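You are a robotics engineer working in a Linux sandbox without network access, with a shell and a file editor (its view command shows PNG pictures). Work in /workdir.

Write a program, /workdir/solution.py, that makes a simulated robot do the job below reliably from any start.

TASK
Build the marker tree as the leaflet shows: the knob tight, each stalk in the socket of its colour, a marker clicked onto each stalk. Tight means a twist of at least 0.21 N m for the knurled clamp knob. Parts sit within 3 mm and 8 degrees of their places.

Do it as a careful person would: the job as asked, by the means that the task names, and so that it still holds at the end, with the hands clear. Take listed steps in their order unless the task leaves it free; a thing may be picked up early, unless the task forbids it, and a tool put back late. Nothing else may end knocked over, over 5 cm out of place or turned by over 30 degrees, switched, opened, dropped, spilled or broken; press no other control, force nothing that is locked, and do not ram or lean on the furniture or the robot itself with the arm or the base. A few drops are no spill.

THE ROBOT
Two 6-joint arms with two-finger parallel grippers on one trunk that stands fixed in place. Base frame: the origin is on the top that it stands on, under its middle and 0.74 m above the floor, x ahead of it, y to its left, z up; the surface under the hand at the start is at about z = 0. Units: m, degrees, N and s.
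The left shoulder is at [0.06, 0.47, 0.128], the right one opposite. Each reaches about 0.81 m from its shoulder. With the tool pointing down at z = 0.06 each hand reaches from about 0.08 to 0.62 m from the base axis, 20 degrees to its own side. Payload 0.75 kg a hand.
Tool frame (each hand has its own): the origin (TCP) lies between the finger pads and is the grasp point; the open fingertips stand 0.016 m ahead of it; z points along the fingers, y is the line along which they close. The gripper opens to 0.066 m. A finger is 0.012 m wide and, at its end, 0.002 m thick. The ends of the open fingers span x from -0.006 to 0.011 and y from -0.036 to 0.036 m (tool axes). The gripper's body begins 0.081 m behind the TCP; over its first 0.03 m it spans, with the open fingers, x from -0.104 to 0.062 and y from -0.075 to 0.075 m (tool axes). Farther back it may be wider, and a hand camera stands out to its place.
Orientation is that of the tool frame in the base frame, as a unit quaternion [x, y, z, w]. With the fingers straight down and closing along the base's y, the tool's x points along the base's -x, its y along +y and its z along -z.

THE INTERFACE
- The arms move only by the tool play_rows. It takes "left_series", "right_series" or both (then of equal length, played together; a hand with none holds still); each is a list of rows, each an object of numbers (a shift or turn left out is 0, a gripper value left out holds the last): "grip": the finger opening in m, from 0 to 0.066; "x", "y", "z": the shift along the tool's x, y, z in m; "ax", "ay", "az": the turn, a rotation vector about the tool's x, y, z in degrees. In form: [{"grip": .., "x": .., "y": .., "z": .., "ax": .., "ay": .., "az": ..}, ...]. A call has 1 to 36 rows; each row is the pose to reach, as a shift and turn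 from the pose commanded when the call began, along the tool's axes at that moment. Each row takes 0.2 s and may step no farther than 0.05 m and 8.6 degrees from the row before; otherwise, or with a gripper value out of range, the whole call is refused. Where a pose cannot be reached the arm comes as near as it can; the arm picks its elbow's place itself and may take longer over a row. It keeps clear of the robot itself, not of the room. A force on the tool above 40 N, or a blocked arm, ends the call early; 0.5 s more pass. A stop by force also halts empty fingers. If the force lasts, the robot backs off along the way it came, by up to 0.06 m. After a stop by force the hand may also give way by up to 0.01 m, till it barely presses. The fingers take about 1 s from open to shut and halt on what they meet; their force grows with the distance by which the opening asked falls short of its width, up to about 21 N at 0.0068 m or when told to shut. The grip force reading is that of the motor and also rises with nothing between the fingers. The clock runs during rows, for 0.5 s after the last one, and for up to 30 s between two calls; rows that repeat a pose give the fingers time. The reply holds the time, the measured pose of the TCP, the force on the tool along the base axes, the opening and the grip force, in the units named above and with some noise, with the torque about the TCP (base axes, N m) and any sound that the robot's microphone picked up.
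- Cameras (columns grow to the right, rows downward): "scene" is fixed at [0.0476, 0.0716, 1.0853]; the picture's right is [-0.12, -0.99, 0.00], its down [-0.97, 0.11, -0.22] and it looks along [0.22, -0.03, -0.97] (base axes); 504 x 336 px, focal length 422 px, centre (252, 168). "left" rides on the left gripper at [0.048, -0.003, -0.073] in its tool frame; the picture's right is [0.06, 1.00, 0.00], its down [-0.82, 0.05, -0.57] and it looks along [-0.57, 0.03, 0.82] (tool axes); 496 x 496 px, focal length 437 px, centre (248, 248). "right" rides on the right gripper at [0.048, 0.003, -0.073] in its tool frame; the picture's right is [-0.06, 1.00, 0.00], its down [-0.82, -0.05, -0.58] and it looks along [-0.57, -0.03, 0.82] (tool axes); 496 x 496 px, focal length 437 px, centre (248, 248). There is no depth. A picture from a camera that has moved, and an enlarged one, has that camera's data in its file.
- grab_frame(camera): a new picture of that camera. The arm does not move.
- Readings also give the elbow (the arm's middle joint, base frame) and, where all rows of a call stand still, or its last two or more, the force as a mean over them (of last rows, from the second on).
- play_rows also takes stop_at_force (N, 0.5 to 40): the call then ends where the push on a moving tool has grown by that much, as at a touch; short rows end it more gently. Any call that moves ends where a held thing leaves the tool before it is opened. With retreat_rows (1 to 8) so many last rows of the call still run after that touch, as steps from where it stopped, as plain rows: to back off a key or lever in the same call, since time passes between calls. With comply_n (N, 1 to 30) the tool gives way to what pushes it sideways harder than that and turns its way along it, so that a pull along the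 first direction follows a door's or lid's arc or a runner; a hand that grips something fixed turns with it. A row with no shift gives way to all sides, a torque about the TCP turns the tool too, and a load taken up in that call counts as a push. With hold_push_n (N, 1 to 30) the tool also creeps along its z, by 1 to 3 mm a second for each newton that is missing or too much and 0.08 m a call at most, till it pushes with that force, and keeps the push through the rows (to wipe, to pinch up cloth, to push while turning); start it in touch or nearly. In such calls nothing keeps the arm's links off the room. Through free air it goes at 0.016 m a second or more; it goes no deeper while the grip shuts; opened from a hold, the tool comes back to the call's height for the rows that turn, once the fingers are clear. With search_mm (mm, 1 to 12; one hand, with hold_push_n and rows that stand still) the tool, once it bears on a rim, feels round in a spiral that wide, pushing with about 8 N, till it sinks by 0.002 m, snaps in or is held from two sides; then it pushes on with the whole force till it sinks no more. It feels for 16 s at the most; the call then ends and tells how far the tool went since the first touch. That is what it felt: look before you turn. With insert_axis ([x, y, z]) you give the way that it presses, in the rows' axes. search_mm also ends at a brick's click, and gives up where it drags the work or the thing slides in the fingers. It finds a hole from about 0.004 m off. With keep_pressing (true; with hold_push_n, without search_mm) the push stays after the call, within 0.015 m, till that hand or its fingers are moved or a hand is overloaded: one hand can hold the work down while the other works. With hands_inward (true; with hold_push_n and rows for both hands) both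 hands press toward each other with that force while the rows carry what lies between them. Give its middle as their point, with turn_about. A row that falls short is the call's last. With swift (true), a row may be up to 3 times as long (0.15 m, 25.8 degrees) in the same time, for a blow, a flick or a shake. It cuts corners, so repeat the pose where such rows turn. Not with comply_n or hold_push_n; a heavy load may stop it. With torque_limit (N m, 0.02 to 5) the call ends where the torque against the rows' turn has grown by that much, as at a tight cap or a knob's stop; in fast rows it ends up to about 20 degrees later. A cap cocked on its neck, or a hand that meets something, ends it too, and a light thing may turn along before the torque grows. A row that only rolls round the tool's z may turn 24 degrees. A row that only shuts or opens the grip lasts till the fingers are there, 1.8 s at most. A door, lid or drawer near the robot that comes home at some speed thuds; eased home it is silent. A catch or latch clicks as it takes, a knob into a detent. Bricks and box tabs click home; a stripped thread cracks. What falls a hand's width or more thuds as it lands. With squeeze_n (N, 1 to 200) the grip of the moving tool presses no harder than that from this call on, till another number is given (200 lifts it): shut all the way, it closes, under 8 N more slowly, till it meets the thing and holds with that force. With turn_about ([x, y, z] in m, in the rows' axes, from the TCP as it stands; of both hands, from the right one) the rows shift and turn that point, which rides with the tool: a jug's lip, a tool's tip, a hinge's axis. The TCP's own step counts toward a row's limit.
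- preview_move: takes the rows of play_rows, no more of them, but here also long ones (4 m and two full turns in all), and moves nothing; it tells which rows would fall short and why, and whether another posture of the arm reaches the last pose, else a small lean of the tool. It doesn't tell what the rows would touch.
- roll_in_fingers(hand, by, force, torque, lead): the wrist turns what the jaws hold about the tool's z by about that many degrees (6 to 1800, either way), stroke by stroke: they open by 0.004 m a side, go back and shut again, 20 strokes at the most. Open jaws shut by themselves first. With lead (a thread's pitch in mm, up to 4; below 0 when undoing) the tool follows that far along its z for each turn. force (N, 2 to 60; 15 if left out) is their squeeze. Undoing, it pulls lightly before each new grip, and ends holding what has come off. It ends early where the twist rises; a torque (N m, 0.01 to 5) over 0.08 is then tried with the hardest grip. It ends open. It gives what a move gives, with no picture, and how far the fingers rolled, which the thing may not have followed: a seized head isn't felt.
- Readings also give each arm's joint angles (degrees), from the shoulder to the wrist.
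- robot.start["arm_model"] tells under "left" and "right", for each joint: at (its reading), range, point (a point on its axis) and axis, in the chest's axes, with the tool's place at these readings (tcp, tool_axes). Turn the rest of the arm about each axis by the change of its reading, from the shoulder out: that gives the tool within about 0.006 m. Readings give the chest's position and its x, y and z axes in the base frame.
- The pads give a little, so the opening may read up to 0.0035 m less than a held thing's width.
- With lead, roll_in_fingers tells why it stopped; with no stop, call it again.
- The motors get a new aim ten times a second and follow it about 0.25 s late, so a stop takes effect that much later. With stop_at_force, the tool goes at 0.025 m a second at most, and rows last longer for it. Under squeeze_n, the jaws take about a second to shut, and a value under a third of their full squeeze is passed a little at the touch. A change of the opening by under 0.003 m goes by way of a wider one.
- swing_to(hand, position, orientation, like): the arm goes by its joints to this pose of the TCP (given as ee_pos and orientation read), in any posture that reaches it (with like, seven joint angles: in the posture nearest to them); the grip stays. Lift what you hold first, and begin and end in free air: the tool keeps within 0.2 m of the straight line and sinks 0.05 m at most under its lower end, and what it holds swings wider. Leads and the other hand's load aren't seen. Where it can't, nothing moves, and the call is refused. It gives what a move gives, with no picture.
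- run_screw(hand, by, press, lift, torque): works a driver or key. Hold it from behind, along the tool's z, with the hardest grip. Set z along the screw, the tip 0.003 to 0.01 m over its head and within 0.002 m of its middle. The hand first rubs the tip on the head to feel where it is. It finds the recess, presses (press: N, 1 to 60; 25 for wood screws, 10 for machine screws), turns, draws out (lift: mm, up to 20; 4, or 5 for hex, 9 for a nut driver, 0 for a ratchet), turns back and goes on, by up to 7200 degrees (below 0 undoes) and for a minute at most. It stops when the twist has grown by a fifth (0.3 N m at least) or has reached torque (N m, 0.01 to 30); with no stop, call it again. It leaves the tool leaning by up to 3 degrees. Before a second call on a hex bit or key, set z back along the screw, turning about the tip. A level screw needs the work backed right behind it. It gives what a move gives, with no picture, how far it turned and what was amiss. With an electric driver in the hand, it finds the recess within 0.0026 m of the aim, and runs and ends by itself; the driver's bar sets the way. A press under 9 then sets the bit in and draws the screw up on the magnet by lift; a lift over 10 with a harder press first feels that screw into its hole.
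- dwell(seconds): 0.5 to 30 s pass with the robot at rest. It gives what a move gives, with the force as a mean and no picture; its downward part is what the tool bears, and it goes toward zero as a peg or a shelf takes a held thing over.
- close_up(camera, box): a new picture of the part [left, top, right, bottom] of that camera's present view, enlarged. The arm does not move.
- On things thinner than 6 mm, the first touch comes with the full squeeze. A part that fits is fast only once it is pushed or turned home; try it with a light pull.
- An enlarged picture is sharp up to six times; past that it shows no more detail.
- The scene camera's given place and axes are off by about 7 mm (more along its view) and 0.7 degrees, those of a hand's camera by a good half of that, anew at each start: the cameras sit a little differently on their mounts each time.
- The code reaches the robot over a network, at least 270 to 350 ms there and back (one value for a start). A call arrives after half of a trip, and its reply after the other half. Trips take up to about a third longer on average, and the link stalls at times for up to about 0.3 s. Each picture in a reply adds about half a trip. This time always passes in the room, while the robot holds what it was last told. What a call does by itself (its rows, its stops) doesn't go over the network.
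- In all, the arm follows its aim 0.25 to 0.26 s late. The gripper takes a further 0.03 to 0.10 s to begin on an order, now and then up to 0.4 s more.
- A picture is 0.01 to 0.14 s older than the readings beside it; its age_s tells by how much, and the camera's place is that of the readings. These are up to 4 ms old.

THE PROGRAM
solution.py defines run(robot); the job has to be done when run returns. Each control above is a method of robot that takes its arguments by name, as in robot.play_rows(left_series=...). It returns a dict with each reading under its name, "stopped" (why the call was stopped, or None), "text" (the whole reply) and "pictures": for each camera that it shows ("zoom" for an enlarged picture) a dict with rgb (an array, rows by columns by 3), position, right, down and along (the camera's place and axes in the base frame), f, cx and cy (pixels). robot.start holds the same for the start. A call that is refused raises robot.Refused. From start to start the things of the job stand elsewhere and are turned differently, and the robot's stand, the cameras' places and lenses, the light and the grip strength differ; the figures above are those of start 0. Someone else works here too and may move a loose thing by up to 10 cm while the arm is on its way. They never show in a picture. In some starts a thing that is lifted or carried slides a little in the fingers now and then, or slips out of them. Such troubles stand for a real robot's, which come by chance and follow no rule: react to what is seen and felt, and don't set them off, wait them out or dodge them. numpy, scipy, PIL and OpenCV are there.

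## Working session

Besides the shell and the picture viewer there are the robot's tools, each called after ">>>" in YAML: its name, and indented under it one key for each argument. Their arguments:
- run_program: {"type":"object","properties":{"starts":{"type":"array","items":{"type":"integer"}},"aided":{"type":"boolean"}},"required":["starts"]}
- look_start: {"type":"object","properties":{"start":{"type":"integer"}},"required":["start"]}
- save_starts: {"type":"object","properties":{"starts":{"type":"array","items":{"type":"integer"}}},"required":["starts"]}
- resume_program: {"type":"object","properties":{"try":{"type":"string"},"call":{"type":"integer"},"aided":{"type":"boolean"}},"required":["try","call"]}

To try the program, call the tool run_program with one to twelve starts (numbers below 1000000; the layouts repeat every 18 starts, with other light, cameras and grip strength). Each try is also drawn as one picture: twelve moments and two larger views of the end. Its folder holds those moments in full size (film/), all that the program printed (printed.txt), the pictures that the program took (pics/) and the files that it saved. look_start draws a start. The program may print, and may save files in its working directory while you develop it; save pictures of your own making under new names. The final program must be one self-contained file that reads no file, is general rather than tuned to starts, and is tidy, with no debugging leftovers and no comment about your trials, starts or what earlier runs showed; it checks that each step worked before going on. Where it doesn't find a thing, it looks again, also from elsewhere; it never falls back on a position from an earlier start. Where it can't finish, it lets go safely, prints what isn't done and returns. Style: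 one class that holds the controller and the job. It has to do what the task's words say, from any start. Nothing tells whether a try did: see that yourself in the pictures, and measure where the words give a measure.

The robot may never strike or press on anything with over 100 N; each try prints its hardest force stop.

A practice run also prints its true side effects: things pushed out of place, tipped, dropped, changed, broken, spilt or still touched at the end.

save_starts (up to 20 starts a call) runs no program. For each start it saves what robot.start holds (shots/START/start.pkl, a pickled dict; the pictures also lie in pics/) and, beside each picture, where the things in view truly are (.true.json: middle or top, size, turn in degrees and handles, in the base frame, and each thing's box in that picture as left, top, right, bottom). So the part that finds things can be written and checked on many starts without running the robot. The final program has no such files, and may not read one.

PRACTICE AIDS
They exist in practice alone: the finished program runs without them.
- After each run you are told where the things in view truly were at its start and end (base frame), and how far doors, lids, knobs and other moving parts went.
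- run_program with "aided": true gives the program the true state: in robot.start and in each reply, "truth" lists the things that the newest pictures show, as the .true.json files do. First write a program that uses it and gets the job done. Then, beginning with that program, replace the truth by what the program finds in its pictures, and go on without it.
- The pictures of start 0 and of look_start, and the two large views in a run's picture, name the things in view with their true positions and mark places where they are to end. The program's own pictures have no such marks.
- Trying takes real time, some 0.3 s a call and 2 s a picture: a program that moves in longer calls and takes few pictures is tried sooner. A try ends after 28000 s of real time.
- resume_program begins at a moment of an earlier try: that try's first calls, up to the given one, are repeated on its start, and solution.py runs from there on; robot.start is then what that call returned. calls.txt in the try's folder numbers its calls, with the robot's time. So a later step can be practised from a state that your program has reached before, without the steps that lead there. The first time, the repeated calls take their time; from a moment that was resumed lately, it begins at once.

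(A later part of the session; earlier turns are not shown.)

>>> run_program:
  starts: [18,19,2,21]
  aided: true

```text
start 18: the program ran to its end; ended at 1285 s after 594 calls; force stops 1, the hardest at 41 N; side effects: none; picture: runs/020_start18/film.png
truly, at the start (base frame, m): marker foot middle [0.244, -0.057, 0.038], turned 165.0 degrees; marker cross middle [0.182, 0.267, 0.011], turned 111.0 degrees; thick washer middle [0.368, -0.015, 0.005], turned 161.0 degrees; marker stalk middle [0.394, -0.346, 0.04], turned -65.0 degrees; marker stalk middle [0.349, -0.252, 0.07], turned -65.0 degrees; marker stalk middle [0.417, -0.393, 0.06], turned -65.0 degrees; marker stalk middle [0.372, -0.299, 0.05], turned -65.0 degrees; knurled clamp knob middle [0.399, 0.044, 0.008], turned 118.0 degrees; reflecting marker middle [0.268, -0.174, 0.016], turned 119.0 degrees; reflecting marker middle [0.329, -0.173, 0.016], turned 153.0 degrees; reflecting marker middle [0.433, -0.114, 0.016], turned 125.0 degrees; reflecting marker middle [0.227, -0.249, 0.016], turned 24.0 degrees; marker rack middle [0.354, -0.336, 0.01], turned -65.0 degrees; pencil middle [0.645, 0.375, 0.004], turned -78.0 degrees; tape measure middle [0.625, -0.575, 0.033], turned -70.0 degrees; leaflet middle [0.581, -0.06, 0.133], turned -92.0 degrees
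truly, at the end (base frame, m): marker foot middle [0.243, -0.064, 0.038], turned 171.0 degrees; marker cross middle [0.235, -0.066, 0.061], turned 167.0 degrees; marker stalk middle [0.16, -0.045, 0.089], turned 78.0 degrees; marker stalk middle [0.23, -0.291, 0.009], turned -51.0 degrees; marker stalk middle [0.313, -0.079, 0.109], turned -59.0 degrees; marker stalk middle [0.254, -0.013, 0.099], turned 77.0 degrees; knurled clamp knob middle [0.243, -0.064, 0.077], turned 40.0 degrees; reflecting marker middle [0.175, -0.34, 0.012], turned -47.0 degrees; reflecting marker middle [0.254, -0.013, 0.153], turned -160.0 degrees; reflecting marker middle [0.16, -0.045, 0.133], turned -172.0 degrees; reflecting marker middle [0.313, -0.079, 0.173], turned 86.0 degrees; marker rack middle [0.357, -0.334, 0.01], turned -66.0 degrees
Trouble with the cross on the foot: the cross did not go home.
Trouble with the washer on the stud: the washer has to be taken anew.
The knob holds a twist of 0.33 N m.
Trouble with the yellow stalk in its socket: the yellow stalk did not go home.
Trouble with the green stalk in its socket: the green stalk is not where it was.
Trouble with the green stalk in its socket: the cross is not where it was.
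Trouble with the green stalk in its socket: the cross is not where it was.
Trouble with the green stalk in its socket: the cross is not where it was.
Trouble with the green stalk in its socket: the cross is not where it was.
Trouble with the green stalk in its socket: the cross is not where it was.
Trouble with the green stalk in its socket: the cross is not where it was.
Trouble with the green stalk in its socket: the cross is not where it was.
Trouble with the green stalk in its socket: the cross is not where it was.
Trouble with a marker on the green stalk: the second marker sits too high or askew.
Trouble with a marker on the green stalk: the green stalk is not where it was.
Trouble with a marker on the green stalk: the green stalk is not where it was.
Trouble with a marker on the green stalk: the green stalk is not where it was.
Trouble with a marker on the green stalk: the green stalk is not where it was.
Trouble with a marker on the green stalk: the green stalk is not where it was.
Trouble with a marker on the green stalk: the green stalk is not where it was.
Trouble with a marker on the green stalk: the green stalk is not where it was.
Trouble with a marker on the green stalk: the green stalk is not where it was.
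Trouble with a marker on the green stalk: the green stalk is not where it was.
Trouble in withdrawing the right hand: the arm was stopped in row 2 (right hand): the force on the tool passed its limit at 41 N (the readings are from after the stop); the commanded pose is now the measured one.
Not done: a marker on the green stalk.

start 19: the program ran to its end; ended at 1142 s after 530 calls; force stops 0; side effects: none; picture: runs/020_start19/film.png
truly, at the start (base frame, m): marker foot middle [0.306, 0.05, 0.038], turned -103.0 degrees; marker cross middle [0.39, 0.297, 0.011], turned 112.0 degrees; thick washer middle [0.449, 0.0, 0.005], turned 20.0 degrees; marker stalk middle [0.246, -0.282, 0.04], turned -97.0 degrees; marker stalk middle [0.258, -0.179, 0.07], turned -97.0 degrees; marker stalk middle [0.239, -0.334, 0.06], turned -97.0 degrees; marker stalk middle [0.252, -0.231, 0.05], turned -97.0 degrees; knurled clamp knob middle [0.45, -0.074, 0.008], turned -137.0 degrees; reflecting marker middle [0.133, 0.045, 0.016], turned 27.0 degrees; reflecting marker middle [0.335, -0.105, 0.016], turned -134.0 degrees; reflecting marker middle [0.164, -0.029, 0.016], turned 55.0 degrees; reflecting marker middle [0.324, -0.28, 0.016], turned 81.0 degrees; leaflet middle [0.616, 0.044, 0.133], turned -88.0 degrees; marker rack middle [0.216, -0.252, 0.01], turned -97.0 degrees
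truly, at the end (base frame, m): marker foot middle [0.304, 0.048, 0.038], turned -103.0 degrees; marker cross middle [0.297, 0.046, 0.061], turned 169.0 degrees; thick washer middle [0.304, 0.048, 0.064], turned 65.0 degrees; marker stalk middle [0.292, -0.011, 0.119], turned -57.0 degrees; marker stalk middle [0.375, 0.034, 0.109], turned -116.0 degrees; marker stalk middle [0.314, 0.099, 0.099], turned -146.0 degrees; knurled clamp knob middle [0.304, 0.048, 0.077], turned 112.0 degrees; reflecting marker middle [0.314, 0.099, 0.153], turned 31.0 degrees; reflecting marker middle [0.375, 0.034, 0.173], turned -71.0 degrees; reflecting marker middle [0.221, 0.065, 0.133], turned 73.0 degrees; reflecting marker middle [0.292, -0.011, 0.193], turned 23.0 degrees; marker rack middle [0.217, -0.252, 0.01], turned -97.0 degrees
Trouble with the washer on the stud: the washer has to be taken anew.
Trouble with the washer on the stud: there is no room for the hand at the washer.
The knob holds a twist of 0.38 N m.
Trouble with a marker on the green stalk: the third marker is not on its seat.
Trouble with a marker on the green stalk: the third marker is not where it was.
Trouble with a marker on the green stalk: the third marker is not where it was.
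Trouble with a marker on the green stalk: no hand can bring the third marker to its seat.
Trouble with a marker on the green stalk: no hand can bring the third marker to its seat.
Trouble with a marker on the green stalk: no hand can bring the third marker to its seat.
Trouble with a marker on the green stalk: no hand can bring the third marker to its seat.
Trouble with a marker on the green stalk: no hand can bring the third marker to its seat.
Trouble with a marker on the green stalk: no hand can bring the third marker to its seat.
Trouble with a marker on the green stalk: no hand can bring the third marker to its seat.
Not done: a marker on the green stalk.

start 2: the program ran to its end; ended at 1196 s after 519 calls; force stops 0; side effects: none; picture: runs/020_start2/film.png
truly, at the start (base frame, m): marker foot middle [0.221, -0.033, 0.038], turned -91.0 degrees; marker cross middle [0.182, 0.232, 0.011], turned 34.0 degrees; thick washer middle [0.373, 0.285, 0.005], turned 5.0 degrees; marker stalk middle [0.264, -0.303, 0.04], turned -105.0 degrees; marker stalk middle [0.291, -0.202, 0.07], turned -105.0 degrees; marker stalk middle [0.25, -0.353, 0.06], turned -105.0 degrees; marker stalk middle [0.278, -0.252, 0.05], turned -105.0 degrees; knurled clamp knob middle [0.436, 0.103, 0.008], turned 33.0 degrees; reflecting marker middle [0.224, -0.126, 0.016], turned 90.0 degrees; reflecting marker middle [0.332, -0.011, 0.016], turned 33.0 degrees; reflecting marker middle [0.384, -0.41, 0.016], turned -37.0 degrees; reflecting marker middle [0.46, -0.106, 0.016], turned 50.0 degrees; marker rack middle [0.239, -0.269, 0.01], turned -105.0 degrees; pencil middle [0.645, 0.475, 0.004], turned -78.0 degrees; tape measure middle [0.625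, -0.475, 0.033], turned -70.0 degrees; leaflet middle [0.604, 0.097, 0.133], turned -91.0 degrees
truly, at the end (base frame, m): marker foot middle [0.196, -0.025, 0.038], turned -92.0 degrees; marker cross middle [0.199, -0.032, 0.061], turned -96.0 degrees; thick washer middle [0.196, -0.025, 0.064], turned -47.0 degrees; marker stalk middle [0.187, -0.11, 0.089], turned -81.0 degrees; marker stalk middle [0.256, -0.032, 0.119], turned -24.0 degrees; marker stalk middle [0.144, -0.02, 0.099], turned 35.0 degrees; knurled clamp knob middle [0.196, -0.025, 0.077], turned -29.0 degrees; reflecting marker middle [0.123, -0.09, 0.011], turned 79.0 degrees; reflecting marker middle [0.144, -0.02, 0.153], turned 42.0 degrees; reflecting marker middle [0.203, 0.046, 0.173], turned 78.0 degrees; reflecting marker middle [0.187, -0.11, 0.133], turned 119.0 degrees; marker rack middle [0.241, -0.268, 0.01], turned -105.0 degrees
Trouble with the washer on the stud: the washer has to be taken anew.
Trouble with the washer on the stud: the washer has to be taken anew.
Trouble with the washer on the stud: the washer has to be taken anew.
Trouble with the washer on the stud: the washer has to be taken anew.
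The knob holds a twist of 0.33 N m.
Trouble with a marker on the green stalk: the fourth marker is not where it was.
Trouble with a marker on the green stalk: no hand can bring the fourth marker to its seat.
Trouble with a marker on the green stalk: no hand can bring the fourth marker to its seat.
Trouble with a marker on the green stalk: no hand can bring the fourth marker to its seat.
Trouble with a marker on the green stalk: no hand can bring the fourth marker to its seat.
Trouble with a marker on the green stalk: no hand can bring the fourth marker to its seat.
Trouble with a marker on the green stalk: no hand can bring the fourth marker to its seat.
Trouble with a marker on the green stalk: no hand can bring the fourth marker to its seat.
Trouble with a marker on the green stalk: no hand can bring the fourth marker to its seat.
Trouble with a marker on the green stalk: no hand can bring the fourth marker to its seat.
Not done: a marker on the green stalk.

start 21: the program ran to its end; ended at 1207 s after 576 calls; force stops 0; side effects: none; picture: runs/020_start21/film.png
truly, at the start (base frame, m): marker foot middle [0.192, -0.022, 0.038], turned -141.0 degrees; marker cross middle [0.381, 0.212, 0.011], turned 177.0 degrees; thick washer middle [0.388, -0.215, 0.005], turned 114.0 degrees; marker stalk middle [0.21, -0.32, 0.04], turned -83.0 degrees; marker stalk middle [0.197, -0.217, 0.07], turned -83.0 degrees; marker stalk middle [0.217, -0.372, 0.06], turned -83.0 degrees; marker stalk middle [0.203, -0.269, 0.05], turned -83.0 degrees; knurled clamp knob middle [0.344, -0.024, 0.008], turned 82.0 degrees; reflecting marker middle [0.292, -0.184, 0.016], turned 146.0 degrees; reflecting marker middle [0.468, -0.337, 0.016], turned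 40.0 degrees; reflecting marker middle [0.282, -0.329, 0.016], turned 139.0 degrees; reflecting marker middle [0.355, -0.315, 0.016], turned 118.0 degrees; marker rack middle [0.174, -0.299, 0.01], turned -83.0 degrees; pencil middle [0.645, 0.425, 0.004], turned -78.0 degrees
truly, at the end (base frame, m): marker foot middle [0.186, -0.024, 0.038], turned -136.0 degrees; marker cross middle [0.179, -0.022, 0.061], turned 130.0 degrees; thick washer middle [0.187, -0.024, 0.064], turned 139.0 degrees; marker stalk middle [0.131, 0.041, 0.089], turned -79.0 degrees; marker stalk middle [0.141, -0.063, 0.119], turned 10.0 degrees; marker stalk middle [0.233, -0.079, 0.109], turned -19.0 degrees; marker stalk middle [0.226, 0.01, 0.099], turned 41.0 degrees; knurled clamp knob middle [0.186, -0.024, 0.077], turned 56.0 degrees; reflecting marker middle [0.141, -0.063, 0.193], turned 143.0 degrees; reflecting marker middle [0.131, 0.041, 0.133], turned 170.0 degrees; reflecting marker middle [0.233, -0.079, 0.173], turned 105.0 degrees; reflecting marker middle [0.226, 0.01, 0.153], turned 98.0 degrees; marker rack middle [0.173, -0.298, 0.01], turned -83.0 degrees
Trouble with the washer on the stud: the washer has to be taken anew.
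Trouble with the washer on the stud: the washer has to be taken anew.
Trouble with the washer on the stud: the washer has to be taken anew.
Trouble with the washer on the stud: the washer has to be taken anew.
The knob holds a twist of 0.33 N m.
Trouble with a marker on the yellow stalk: the third marker is not where it was.
The marker tree is built.
```

```bash
cd /workdir; ls; wc -l src/*.py dev/*.py; ls runs | tail -8; cat dev/build.sh
```

```text
__pycache__
dev
pics
runs
shots
solution.py
src
start0
v
   483 src/p1.py
   443 src/p2.py
   272 src/p3.py
   162 src/p4.py
   221 src/p5.py
   197 src/p6.py
     3 src/p9.py
    20 dev/c0.py
    21 dev/e1.py
    28 dev/e2.py
    28 dev/e3.py
    10 dev/e4.py
     6 dev/e5.py
     9 dev/ed.py
    16 dev/f0.py
    56 dev/f1.py
    11 dev/fr1.py
    27 dev/geo1.py
    94 dev/geo2.py
   106 dev/geo3.py
    18 dev/h0.py
    12 dev/j1.py
    14 dev/j2.py
    13 dev/j3.py
    15 dev/j4.py
     2 dev/jall.py
    21 dev/kin1.py
    19 dev/kin2.py
     0 dev/lib.py
    71 dev/lib0.py
     7 dev/m.py
    25 dev/mont.py
     7 dev/s0.py
     8 dev/s1.py
    22 dev/s2.py
    30 dev/t0.py
    17 dev/t1.py
    23 dev/t10.py
    18 dev/t11.py
     8 dev/t12.py
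    55 dev/t13.py
    11 dev/t14.py
    54 dev/t15.py
    21 dev/t16.py
    15 dev/t2.py
    12 dev/t3.py
     7 dev/t4.py
    30 dev/t5.py
    12 dev/t6.py
     9 dev/t7.py
    22 dev/t8.py
    12 dev/t9.py
    94 dev/tail.py
   163 dev/vis0.py
  3080 total
016_start0
017_start0
018_start0
019_start0
020_start18
020_start19
020_start2
020_start21
#!/bin/bash
# build.sh [job [state.pkl ...]]
cd /workdir; if [ -z "$1" ]; then cat src/p?.py > solution.py; else cat src/p[1-8].py dev/tail.py dev/lib.py dev/$1.py > solution.py; shift
python3 - "$@" >> solution.py <<'P'
import sys,zlib,base64
print('STATES=',{None:base64.b64encode(zlib.compress(open(f,'rb').read())).decode() for f in sys.argv[1:]})
P
fi; python3 -m py_compile solution.py
```

```bash
cd /workdir; cat src/p1.py
```

```text
"""Builds the marker tree: cross, washer and knob onto the foot, then the stalks and the markers.

Every part has a small model of rods, boxes and balls. The edges of these models are fitted to the
pictures, and one Kalman filter keeps the places of the parts together with the errors of the arms
and cameras. Lengths are in mm and angles in degrees; poses are 4 x 4 matrices.
"""
import copy
import itertools
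from collections import Counter
from contextlib import contextmanager
from types import SimpleNamespace

import cv2
import numpy as np
from numpy.linalg import inv, norm
from scipy.spatial import ConvexHull
from scipy.spatial.transform import Rotation

X, Y, Z = np.eye(3)


# ---------------------------------------------------------------------------------------- poses

def shift(x=0.0, y=0.0, z=0.0):
    pose = np.eye(4)
    pose[:3, 3] = x, y, z
    return pose


def turn(axis, degrees):
    x, y, z = axis
    skew = np.array([[0, -z, y], [z, 0, -x], [-y, x, 0]])
    angle = np.radians(degrees)
    pose = np.eye(4)
    pose[:3, :3] += np.sin(angle) * skew + (1 - np.cos(angle)) * skew @ skew
    return pose


def step(motion):
    """The pose for a shift and a rotation vector."""
    angle = norm(motion[3:])
    return shift(*motion[:3]) @ turn(motion[3:] / max(angle, 1e-12), angle)


def between(start, end):
    """The shift and rotation vector from one pose to another, along the axes of the first."""
    change = inv(start) @ end
    return np.r_[change[:3, 3], Rotation.from_matrix(change[:3, :3]).as_rotvec(degrees=True)]


def rows_between(start, poses):
    """The rows that lead through these poses; a turn that passes half a circle is counted on."""
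    rows, last = [], np.zeros(3)
    for pose in poses:
        motion = between(start, pose)
        last = min((motion[3:], motion[3:] - 360 * unit(motion[3:])), key=lambda way: norm(way - last))
        rows.append(dict(zip(("x", "y", "z", "ax", "ay", "az"), np.r_[motion[:3] / 1000, last].round(6).tolist())))
    return rows


def apart(start, end, point=(0, 0, 0)):
    """The shift of a point and the rotation vector from one pose to another, along the base's axes."""
    return np.r_[carry(end, point) - carry(start, point), start[:3, :3] @ between(start, end)[3:]]


def carry(pose, points):
    return np.asarray(points) @ pose[:3, :3].T + pose[:3, 3]


def unit(vectors):
    return vectors / (norm(vectors, axis=-1, keepdims=True) + 1e-9)


def angle_between(first, second):
    return np.degrees(np.arccos(np.clip(first @ second, -1, 1)))


def twists(axes, points):
    """Columns of (speed at the origin, spin) for one degree about each axis through its point."""
    spins = np.radians(axes)
    return np.hstack([np.cross(points, spins), spins]).T


def point_speeds(columns, point):
    return columns[:3] + np.cross(columns[3:].T, point).T


# --------------------------------------------------------------------------------------- solids

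COLOURS = {
    "table": (1, 1, 1), "paper": (1.05, 1.05, 1.05), "panel": (1.06, 1.06, 1.06),
    "black": (0.28, 0.28, 0.28), "hole": (0.16, 0.16, 0.16), "slate": (0.42, 0.43, 0.46),
    "metal": (0.75, 0.75, 0.75), "steel": (0.6, 0.6, 0.6), "grey": (0.92, 0.93, 0.95), "wood": (0.54, 0.41, 0.34),
    "red": (0.77, 0.34, 0.33), "yellow": (1, 0.86, 0.4), "green": (0.35, 0.6, 0.41),
    "blue": (0.34, 0.47, 0.78),
}


def tones(rgb):
    """Brightness, red against green and yellow against blue, of colours relative to the table."""
    mix = np.array([[1 / 3, 0.8, 0.4], [1 / 3, -0.8, 0.4], [1 / 3, 0, -0.8]], np.float32)
    return np.sqrt(np.asarray(rgb, np.float32) + 0.02) @ mix


def wedge(corners, colour="black"):
    """A convex solid between two four-sided faces."""
    corners = np.array(corners, float)
    planes = np.unique(ConvexHull(corners).equations.round(6), axis=0)
    return SimpleNamespace(corners=corners, planes=planes, radius=0, tone=tones(COLOURS[colour]))


def box(x0, x1, y0, y1, z0, z1, colour="black"):
    plan = ((x0, y0), (x1, y0), (x1, y1), (x0, y1))
    return wedge([(x, y, z) for z in (z0, z1) for x, y in plan], colour)


def rod(radius, z0, z1, colour, x=0, y=0):
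    solid = box(x - radius, x + radius, y - radius, y + radius, z0, z1, colour)
    solid.planes = np.array([[0, 0, -1, z0], [0, 0, 1, -z1]], float)
    solid.radius, solid.centre, solid.round = radius, solid.corners.mean(0), X + Y
    return solid


def ball(radius, z, colour):
    solid = rod(radius, z - radius, z + radius, colour)
    solid.round = X + Y + Z
    return solid


def hole(radius, z, x=0, y=0):
    return rod(radius, z - 0.01, z + 0.01, "hole", x, y)


def gap(solid, points):
    """How far each point lies outside the solid, at the least."""
    gaps = (solid.planes[:, :3] @ points.T + solid.planes[:, 3:]).max(0)
    if solid.radius:
        gaps = np.maximum(gaps, norm((points - solid.centre) * solid.round, axis=1) - solid.radius)
    return gaps


def skin(solid):
    """Points spread over the surface of the solid."""
    low, high = solid.corners.min(0), solid.corners.max(0)
    spacing = np.clip((high - low).max() / 20, 3, 14)
    grid = [np.linspace(a, b, 2 * int((b - a) / spacing / 2 + 0.5) + 1) for a, b in zip(low, high)]
    points = np.stack(np.meshgrid(*grid), -1).reshape(-1, 3)
    return points[abs(gap(solid, points)) < spacing / 2]


def pierce(solid, eye, rays):
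    """How far each ray goes until it enters the solid, and the normal there."""
    slopes = rays @ solid.planes[:, :3].T + 1e-12
    crossings = -(solid.planes[:, :3] @ eye + solid.planes[:, 3]) / slopes
    entries = np.where(slopes < 0, crossings, -np.inf)
    near, far = entries.max(1), np.where(slopes > 0, crossings, np.inf).min(1)
    normals = solid.planes[entries.argmax(1), :3]
    if solid.radius:
        start, ways = (eye - solid.centre) * solid.round, rays * solid.round
        a, b = (ways ** 2).sum(1) + 1e-12, ways @ start
        root = np.sqrt(np.maximum(b * b - a * (start @ start - solid.radius ** 2), 0))
        entry = (-b - root) / a
        normals = np.where((entry > near)[:, None], unit(start + ways * entry[:, None]), normals)
        near, far = np.maximum(near, entry), np.minimum(far, (root - b) / a)
    return np.where((near > 0) & (near < far), near, np.inf), normals


def rims(solid, eye, spacing):
    """Rows of (point, direction) along every line of the solid that may show as an edge."""
    def line(start, end):
        count = int(norm(end - start) / spacing)
        share = (np.arange(count)[:, None] + 0.5) / max(count, 1)
        return np.hstack([start + (end - start) * share, np.tile(unit(end - start), (count, 1))])

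    def circle(centre, radius, first, second):
        angles = np.linspace(0, 2 * np.pi, int(6.3 * radius / spacing) + 4, endpoint=False)[:, None]
        cos, sin = np.cos(angles), np.sin(angles)
        return np.hstack([centre + radius * (first * cos + second * sin), second * cos - first * sin])

    if not solid.radius:
        pairs = [(i + k, (i + 1) % 4 + k) for k in (0, 4) for i in range(4)] + [(i, i + 4) for i in range(4)]
        return np.vstack([line(solid.corners[i], solid.corners[j]) for i, j in pairs])
    away = (eye - solid.centre) * solid.round
    cos = min(solid.radius / (norm(away) + 1e-9), 1)
    middle = solid.centre + unit(away) * solid.radius * cos
    width, across = solid.radius * np.sqrt(1 - cos ** 2), unit(np.cross(away + 1e-6 * X, Z))
    if solid.round[2]:
        return circle(middle, width, across, unit(np.cross(away, across)))
    half = Z * np.ptp(solid.corners[:, 2]) / 2
    parts = [circle(solid.centre + half, solid.radius, X, Y)]
    if half[2] > 0.1:
        parts.append(circle(solid.centre - half, solid.radius, X, Y))
        parts += [line(foot - half, foot + half) for foot in (middle + across * width, middle - across * width)]
    return np.vstack(parts)


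# ------------------------------------------------------------------------------------ the parts

SOCKETS = {"red": (85, 0), "yellow": (0, -52), "blue": (-72, 0), "green": (0, 60)}
RACK_HOLES = {"red": (26, 33), "yellow": (-26, 33), "blue": (78, 33), "green": (-78, 33)}
STALK_LENGTHS = {"red": 68.5, "yellow": 88.5, "blue": 108.5, "green": 128.5}
MARKERS = ("first marker", "second marker", "third marker", "fourth marker")
POST_TOP, BOSS_TOP, STUD_TOP, THREAD_PITCH = 49.5, 58, 76, 1.25
HUB_TOP, SOCKET_TOP, WASHER_TOP, KNOB_TOP = 10, 22, 9, 16
PEG_LENGTH, TIP_LENGTH, BALL_CENTRE, RACK_FLOOR = 16.5, 7, 20.3, 6

MODELS = {
    "foot": [rod(60, 0, 16, "slate"), rod(14, 16, POST_TOP, "metal"),
             box(-6, 6, -6, 6, POST_TOP, BOSS_TOP, "metal"), rod(3.9, BOSS_TOP, STUD_TOP, "metal")],
    "cross": [box(6.3, 16, -16, 16, 0, HUB_TOP), box(-16, -6.3, -16, 16, 0, HUB_TOP),
              box(-7, 7, 6.3, 16, 0, HUB_TOP), box(-7, 7, -16, -6.3, 0, HUB_TOP),
              box(15, 85, -8.9, 8.9, 0, HUB_TOP), box(-72, -15, -8.9, 8.9, 0, HUB_TOP),
              box(-8.9, 8.9, 15, 60, 0, HUB_TOP), box(-8.9, 8.9, -52, -15, 0, HUB_TOP)]
    + [solid for colour, (x, y) in SOCKETS.items() for solid in (
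        rod(11, 0, 4, "black", x, y), rod(11, 4, SOCKET_TOP, colour, x, y),
        hole(4.3, SOCKET_TOP, x, y))],
    "washer": [rod(14, 0, WASHER_TOP, "metal"), hole(4.4, WASHER_TOP)],
    "knob": [rod(11, 0, 4, "black"), rod(14.7, 4, KNOB_TOP, "black"), hole(4.2, KNOB_TOP)],
    "rack": [box(-102, 102, -50, 50, 0, 6, "wood"), box(-102, 102, 15, 50, 6, 20, "wood")],
    "leaflet": [box(-210, 210, 0, 302, -1, 0, "paper"), rod(34, 0, 0.15, "slate", 147, 62)]
    + [box(x, x + 101, y, y + 131.5, 0, 0.1, "panel" if (i + j) % 2 else "table")
       for i, x in enumerate((-202, -101, 0, 101)) for j, y in enumerate((7, 138.5))],
    **{colour: [rod(3.95, 0.7, 16.8, "steel"), rod(7.5, 16.8, 45.7, colour),
                rod(3.92, 46.3, length - TIP_LENGTH, "black"), rod(2.45, length - TIP_LENGTH, length - 0.9, "steel")]
       for colour, length in STALK_LENGTHS.items()},
    **{name: [rod(6.7, 0, 12, "black"), ball(12.5, BALL_CENTRE, "grey")] for name in MARKERS},
}
SKINS = {name: np.vstack([skin(solid) for solid in solids]) for name, solids in MODELS.items()}


# ------------------------------------------------------------------------------------- the arms

SIDES = {"left": 1, "right": -1}
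FULL_OPENING = 66
LOWEST, HIGHEST = np.array([[-170, -100, 6, -170, 0, -170], [170, 67, 174, 170, 122, 170]])
STIFFNESS = np.radians([43, 265, 227, 10, 37, 10.4])  # N m for each degree that a joint trails
SAG, SAG_PER_NM = np.array([0.04, 0.05, 0.3, 0, 0.12, 0]), np.array([0, 0.17, 0.03, 2.9, 0.7, 0])
FRICTION, FRICTION_PER_NM = np.array([0.28, 0.13, 0.52, 0.12, 0.16, 0.33]), np.array([0, 0.105, 0, 0, 0, 0])
PARKED, READY = np.array([[-30.0, -28, 105, 0, 100, 0], [35, -35, 95, 0, 105, 0]])
FIXTURES = np.vstack([skin(solid) for solid in [rod(50, 0, 95, "black")] + [
    solid for y in (470, -470) for solid in (rod(98, 0, 14, "black", 60, y), rod(62, 0, 140, "black", 60, y),
                                             box(-130, 0, y - 50, y + 50, 0, 65))]])
HAND_BODY = [box(-20, 20, -76, 76, -100, -70), box(20, 62, -14, 14, -100, -70),
             box(-70, -20, -30, 30, -140, -90), box(-128, -70, -30, 30, -140, -90),
             box(-45, 25, -35, 35, -215, -100)]
FOREARM = [box(-25, 25, -35, 35, -200, 100)]


def fingers(opening):
    """The fingertips as the hand's camera sees them."""
    corners = ((7.65, 0, 16), (-2.35, 0, 16), (-2.35, 1.65, 16), (7.65, 1.65, 16),
               (23.4, 7.6, -62), (-30, 7.6, -62), (-30, 35.6, -62), (23.4, 35.6, -62))
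    return [wedge([(x, sign * (opening / 2 + y), z) for x, y, z in corners]) for sign in (-1, 1)]


def finger_room(opening):
    """The room that the whole fingers take up."""
    sections = ((17, -3, 8, 2), (-2, -7, 11, 12), (-45, -30, 32, 27), (-70, -30, 32, 27))
    faces = [np.array([(x0, 0, z), (x1, 0, z), (x1, y, z), (x0, y, z)]) + Y * opening / 2 for z, x0, x1, y in sections]
    return [wedge(np.vstack(pair) * (1, sign, 1)) for pair in zip(faces, faces[1:]) for sign in (-1, 1)]


def camera_mount(side):
    return shift(48, -3 * SIDES[side], -73) @ turn(Z, -90 - 3.45 * SIDES[side]) @ turn(X, 35.08) @ turn(Z, 180)


def linkage(side, joints):
    """The poses of the six links and the TCP, and the twists of the joints."""
    roll = -SIDES[side] * Z
    axes = (roll, Y, Y, roll, Y, roll)
    offsets = ((60, 470 * SIDES[side], 128), (0, 0, 0), (60, 0, 300), (0, 0, 200), (0, 0, 100), (0, 0, 105))
    poses = [np.eye(4)]
    for axis, offset, angle in zip(axes, offsets, joints):
        poses.append(poses[-1] @ shift(*offset) @ turn(axis, angle))
    links = np.array(poses[1:])
    columns = twists(np.einsum("nij,nj->ni", links[:, :3, :3], axes), links[:, :3, 3])
    return SimpleNamespace(links=links, tool=links[5] @ shift(z=95), twists=columns)


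def joints_for(side, pose):
    """The joint angles for a pose of the TCP, elbow up; None beyond the arm's length."""
    sign = SIDES[side]
    x, y, z = carry(pose, (0, 0, -200)) - (60, 470 * sign, 128)
    upper, lean = np.hypot(60, 300), np.arctan2(60, 300)
    cos = (x * x + y * y + z * z - upper ** 2 - 300 ** 2) / (600 * upper)
    if abs(cos) > 1:
        return None
    bend, waist = np.arccos(cos), np.arctan2(y, x)
    shoulder = np.arctan2(np.hypot(x, y), z) - lean - np.arctan2(300 * np.sin(bend), upper + 300 * cos)
    wrist = turn(Y, -np.degrees(shoulder + bend + lean)) @ turn(Z, -np.degrees(waist)) @ pose
    return np.degrees([-sign * waist, shoulder, bend + lean, -sign * np.arctan2(wrist[1, 2], wrist[0, 2]),
                       np.arccos(np.clip(wrist[2, 2], -1, 1)), -sign * np.arctan2(wrist[2, 1], -wrist[2, 0])])


def other_side(side):
    return "right" if side == "left" else "left"


def reach_of(side, joints):
    chain = linkage(side, joints)
    return max(norm(chain.tool[:2, 3] - chain.links[0, :2, 3]), 150)


def limb_points(chain, last):
    """Points along the arm from the shoulder to one of its links."""
    corners = [chain.links[1, :3, 3], carry(chain.links[1], 300 * Z), *chain.links[2:last + 1, :3, 3]]
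    return np.vstack([np.linspace(start, end, int(norm(end - start) / 20) + 2) for start, end in zip(corners, corners[1:])])


def motions(chain, point):
    """The shift of a point and the turn of the hand for one degree of each joint."""
    return np.vstack([point_speeds(chain.twists, point), np.degrees(chain.twists[3:])])


def torques(chain, point, force):
    """The joint torques (N m) that a force (N) at a point gives."""
    return np.degrees(force @ point_speeds(chain.twists, point)) / 1000


def weight_torques(chain):
    masses = ((1, (30, 0, 150), 0.8), (2, (0, 0, 120), 0.32), (3, (0, 0, 50), 0.41),
              (4, (0, 0, 52), 0.12), (5, (0, 0, -5), 0.55))
    return sum(torques(chain, carry(chain.links[link], centre), -9.81 * mass * Z) * (np.arange(6) <= link)
               for link, centre, mass in masses)


def pointing_down(heading, tilt=0):
    """The tool's attitude, leaning by tilt towards the heading, with its camera behind it."""
    return turn(Z, heading) @ turn(Y, 180 - tilt)


# ------------------------------------------------------------------------------------- pictures

def prepare(rgb, focal, centre, camera):
    """A picture with its colours relative to the table, and their gradients."""
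    smooth = cv2.GaussianBlur(rgb.astype(np.float32), (0, 0), 0.8)
    pixels = smooth[::3, ::3].reshape(-1, 3)
    light = pixels.mean(1)
    bright = (light >= 0.62 * np.percentile(light, 98)) & (np.ptp(pixels, axis=1) < 0.3 * light + 1)
    white = np.median(pixels[bright] if bright.any() else pixels, axis=0) + 1
    tone = tones(smooth / white)
    slope = np.dstack([cv2.Sobel(tone, cv2.CV_32F, dx, 1 - dx, scale=1 / 8) for dx in (1, 0)])
    strength = norm(slope, axis=2, keepdims=True)
    grain = float(np.percentile(strength, 40))
    soft = slope / (strength + 3 * grain + 0.004)
    across, down = soft[..., :3], soft[..., 3:]
    field = np.dstack([soft, (across ** 2 - down ** 2).sum(2), 2 * (across * down).sum(2)])
    return SimpleNamespace(rgb=rgb, focal=focal, centre=np.array(centre, float), camera=camera, tone=tone,
                           slope=slope, grain=grain, field=cv2.GaussianBlur(field, (0, 0), 1.0),
                           size=np.array(rgb.shape[1::-1]))


def given_pose(picture):
    pose = shift(*np.multiply(picture["position"], 1000))
    pose[:3, :3] = Rotation.from_matrix(np.c_[picture["right"], picture["down"], picture["along"]]).as_matrix()
    return pose


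def sample(image, pixels):
    flat = (pixels.reshape(-1, 2) - 0.5).astype(np.float32)
    column, row = np.clip(flat, 0, np.array(image.shape[1::-1]) - 1.001).T
    i, j = row.astype(int), column.astype(int)
    down, right = (row - i)[:, None], (column - j)[:, None]
    values = ((image[i, j] * (1 - right) + image[i, j + 1] * right) * (1 - down)
              + (image[i + 1, j] * (1 - right) + image[i + 1, j + 1] * right) * down)
    return values.reshape(*pixels.shape[:-1], image.shape[2])


def in_picture(view, pixels, border=2):
    return ((pixels > border) & (pixels < view.size - border)).all(-1)


def project(view, eye, points):
    local = carry(inv(eye), points)
    return view.centre + view.focal * local[..., :2] / np.maximum(local[..., 2:], 1)


def sight_lines(view, eye, pixels):
    return unit(np.c_[(pixels - view.centre) / view.focal, np.ones(len(pixels))]) @ eye[:3, :3].T


def cast(bodies, origin, rays):
    """What each ray meets first among the bodies, given as name: (pose, solids), and the table."""
    depth = np.where(rays[:, 2] < -0.02, origin[2] / np.maximum(-rays[:, 2], 0.02), 1e5)
    hits = SimpleNamespace(depth=depth, owner=np.full(len(rays), "table", object), normal=np.tile(Z, (len(rays), 1)),
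                           tone=np.tile(tones(COLOURS["table"]), (len(rays), 1)))
    for name, (pose, solids) in bodies.items():
        eye, ways = carry(inv(pose), origin), rays @ pose[:3, :3]
        corners = np.vstack([solid.corners for solid in solids])
        middle = corners.mean(0)
        near = np.flatnonzero(norm(np.cross(ways, middle - eye), axis=1) < norm(corners - middle, axis=1).max())
        for solid in solids if len(near) else ():
            distance, normals = pierce(solid, eye, ways[near])
            first = distance < hits.depth[near]
            chosen = near[first]
            hits.depth[chosen], hits.normal[chosen] = distance[first], normals[first] @ pose[:3, :3].T
            hits.owner[chosen], hits.tone[chosen] = name, solid.tone
    return hits


def outline(view, eye, bodies, name):
    """The edges of a body that should show, each with its step in tone where that is certain."""
    pose, solids = bodies[name]
    origin = eye[:3, 3]
    local = carry(inv(pose), origin)
    extent = norm(np.ptp(np.vstack([solid.corners for solid in solids]), axis=0))
    lines = np.vstack([rims(solid, local, max(2.5 * norm(local) / view.focal, extent / 130)) for solid in solids])
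    lines = lines[in_picture(view, project(view, eye, carry(pose, lines[:, :3])))]
    points = carry(pose, lines[:, :3])
    pixels = project(view, eye, points)
    normals = unit(project(view, eye, carry(pose, lines[:, :3] + 0.05 * lines[:, 3:])) - pixels)[:, ::-1] * (1, -1)
    one, other = (cast(bodies, origin, sight_lines(view, eye, pixels + 0.7 * side * normals)) for side in (1, -1))
    contrast = one.tone - other.tone
    sure = norm(contrast, axis=1) > 0.15
    bounding = norm(contrast, axis=1) > 0
    crease = ((one.normal * other.normal).sum(1) < 0.8) & (one.owner == other.owner)
    keep = (((one.owner == name) | (other.owner == name)) & (bounding | crease)
            & (np.minimum(one.depth, other.depth) > norm(points - origin, axis=1) - 6))
    for side in SIDES:
        keep &= sure if name == side else (one.owner != side) & (other.owner != side)
    inner = [(hits, side, keep & (hits.owner == name)) for hits, side in ((one, 2.5), (other, -2.5))]
    return SimpleNamespace(points=lines[keep, :3], pixels=pixels[keep], normals=normals[keep], sure=sure[keep],
                           bounding=bounding[keep], contrast=(unit(contrast) * sure[:, None])[keep],
                           patches=np.vstack([(pixels + side * normals)[own] for _, side, own in inner]),
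                           tones=np.vstack([hits.tone[own] for hits, _, own in inner]))


def likeness(view, edges, offset=0):
    """1 if the picture has the body's colours just inside its edges, less if not."""
    miss = sample(view.tone, edges.patches + offset) - edges.tones
    return min(1, np.mean((abs(miss[:, 0]) < 0.27) & (norm(miss[:, 1:], axis=1) < 0.13)) / 0.75)


def find_edges(view, edges, pixels, reach):
    """How far the picture's edge lies from each pixel along its normal, and whether there is one."""
    offsets = np.arange(-reach - 0.5, reach + 0.6, 0.5)
    spots = pixels[:, None] + edges.normals[:, None] * offsets[:, None]
    tangents = edges.normals[:, None, ::-1] * (1, -1)
    slope = np.mean([sample(view.slope, spots + along * tangents) for along in (-2, 0, 2)], axis=0)
    right, down = edges.normals.T[:, :, None, None]
    across, along = slope[..., :3] * right + slope[..., 3:] * down, slope[..., :3] * down - slope[..., 3:] * right
    strength = np.where(edges.sure[:, None], (across * edges.contrast[:, None]).sum(2), norm(across, axis=2))
    before, middle, after = strength[:, :-2], strength[:, 1:-1], strength[:, 2:]
    peaks = ((middle >= before) & (middle > after) & (middle > 1.2 * view.grain + 0.002)
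             & (norm(along, axis=2)[:, 1:-1] < 0.6 * middle) & in_picture(view, spots[:, 1:-1]))
    merit = peaks * np.sqrt(abs(middle)) * np.exp(-(offsets[1:-1] / reach) ** 2)
    best = np.arange(len(pixels)), merit.argmax(1)
    bend = np.minimum(before[best] - 2 * middle[best] + after[best], -1e-9)
    return offsets[1:-1][best[1]] + np.clip(0.25 * (before[best] - after[best]) / bend, -0.5, 0.5), peaks.any(1)


def best_shifts(view, edges, radius, count=1):
    """The shifts within a radius, in pixels, that lay the edges best on the picture: (score, shift)."""
    chosen = np.flatnonzero(edges.bounding)
    chosen = chosen[::len(chosen) // 150 + 1]
    radius = int(radius) + 1
    right, down = edges.normals[chosen].T[:, :, None]
    unsure = ~edges.sure[chosen, None]
    kernels = np.hstack([edges.contrast[chosen] * right, edges.contrast[chosen] * down,
                         (right ** 2 - down ** 2) * unsure, 2 * right * down * unsure]).astype(np.float32)
    scores = np.zeros((2 * radius + 1, 2 * radius + 1), np.float32)
    for (column, row), kernel in zip(edges.pixels[chosen].astype(int), kernels):
        top, left = max(row - radius, 0), max(column - radius, 0)
        window = view.field[top:row + radius + 1, left:column + radius + 1] @ kernel
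        top, left = top - row + radius, left - column + radius
        scores[top:top + window.shape[0], left:left + window.shape[1]] += window
    peaks = np.argwhere(scores == cv2.dilate(scores, np.ones((7, 7), np.uint8)))
    values = scores[tuple(peaks.T)] / max(len(chosen), 1)
    return [(values[i], peaks[i, ::-1] - radius) for i in np.argsort(-values)[:count]]


def colour_spots(view, colour):
    """The middles of the patches of one of the four colours, in pixels."""
    wanted = tones(COLOURS[colour])
    chroma = view.tone[..., 1:] / view.tone[..., :1]
    strength = norm(chroma, axis=2)
    mask = (strength > 0.55 * norm(wanted[1:]) / wanted[0]) & (chroma @ unit(wanted[1:]) > 0.94 * strength)
    mask = cv2.morphologyEx(mask.astype(np.uint8), cv2.MORPH_OPEN, np.ones((3, 3), np.uint8))
    _, _, stats, middles = cv2.connectedComponentsWithStats(mask)
    largest = 1 + np.argsort(-stats[1:, cv2.CC_STAT_AREA])[:10]
    return middles[largest[stats[largest, cv2.CC_STAT_AREA] >= 12]] + 0.5
```

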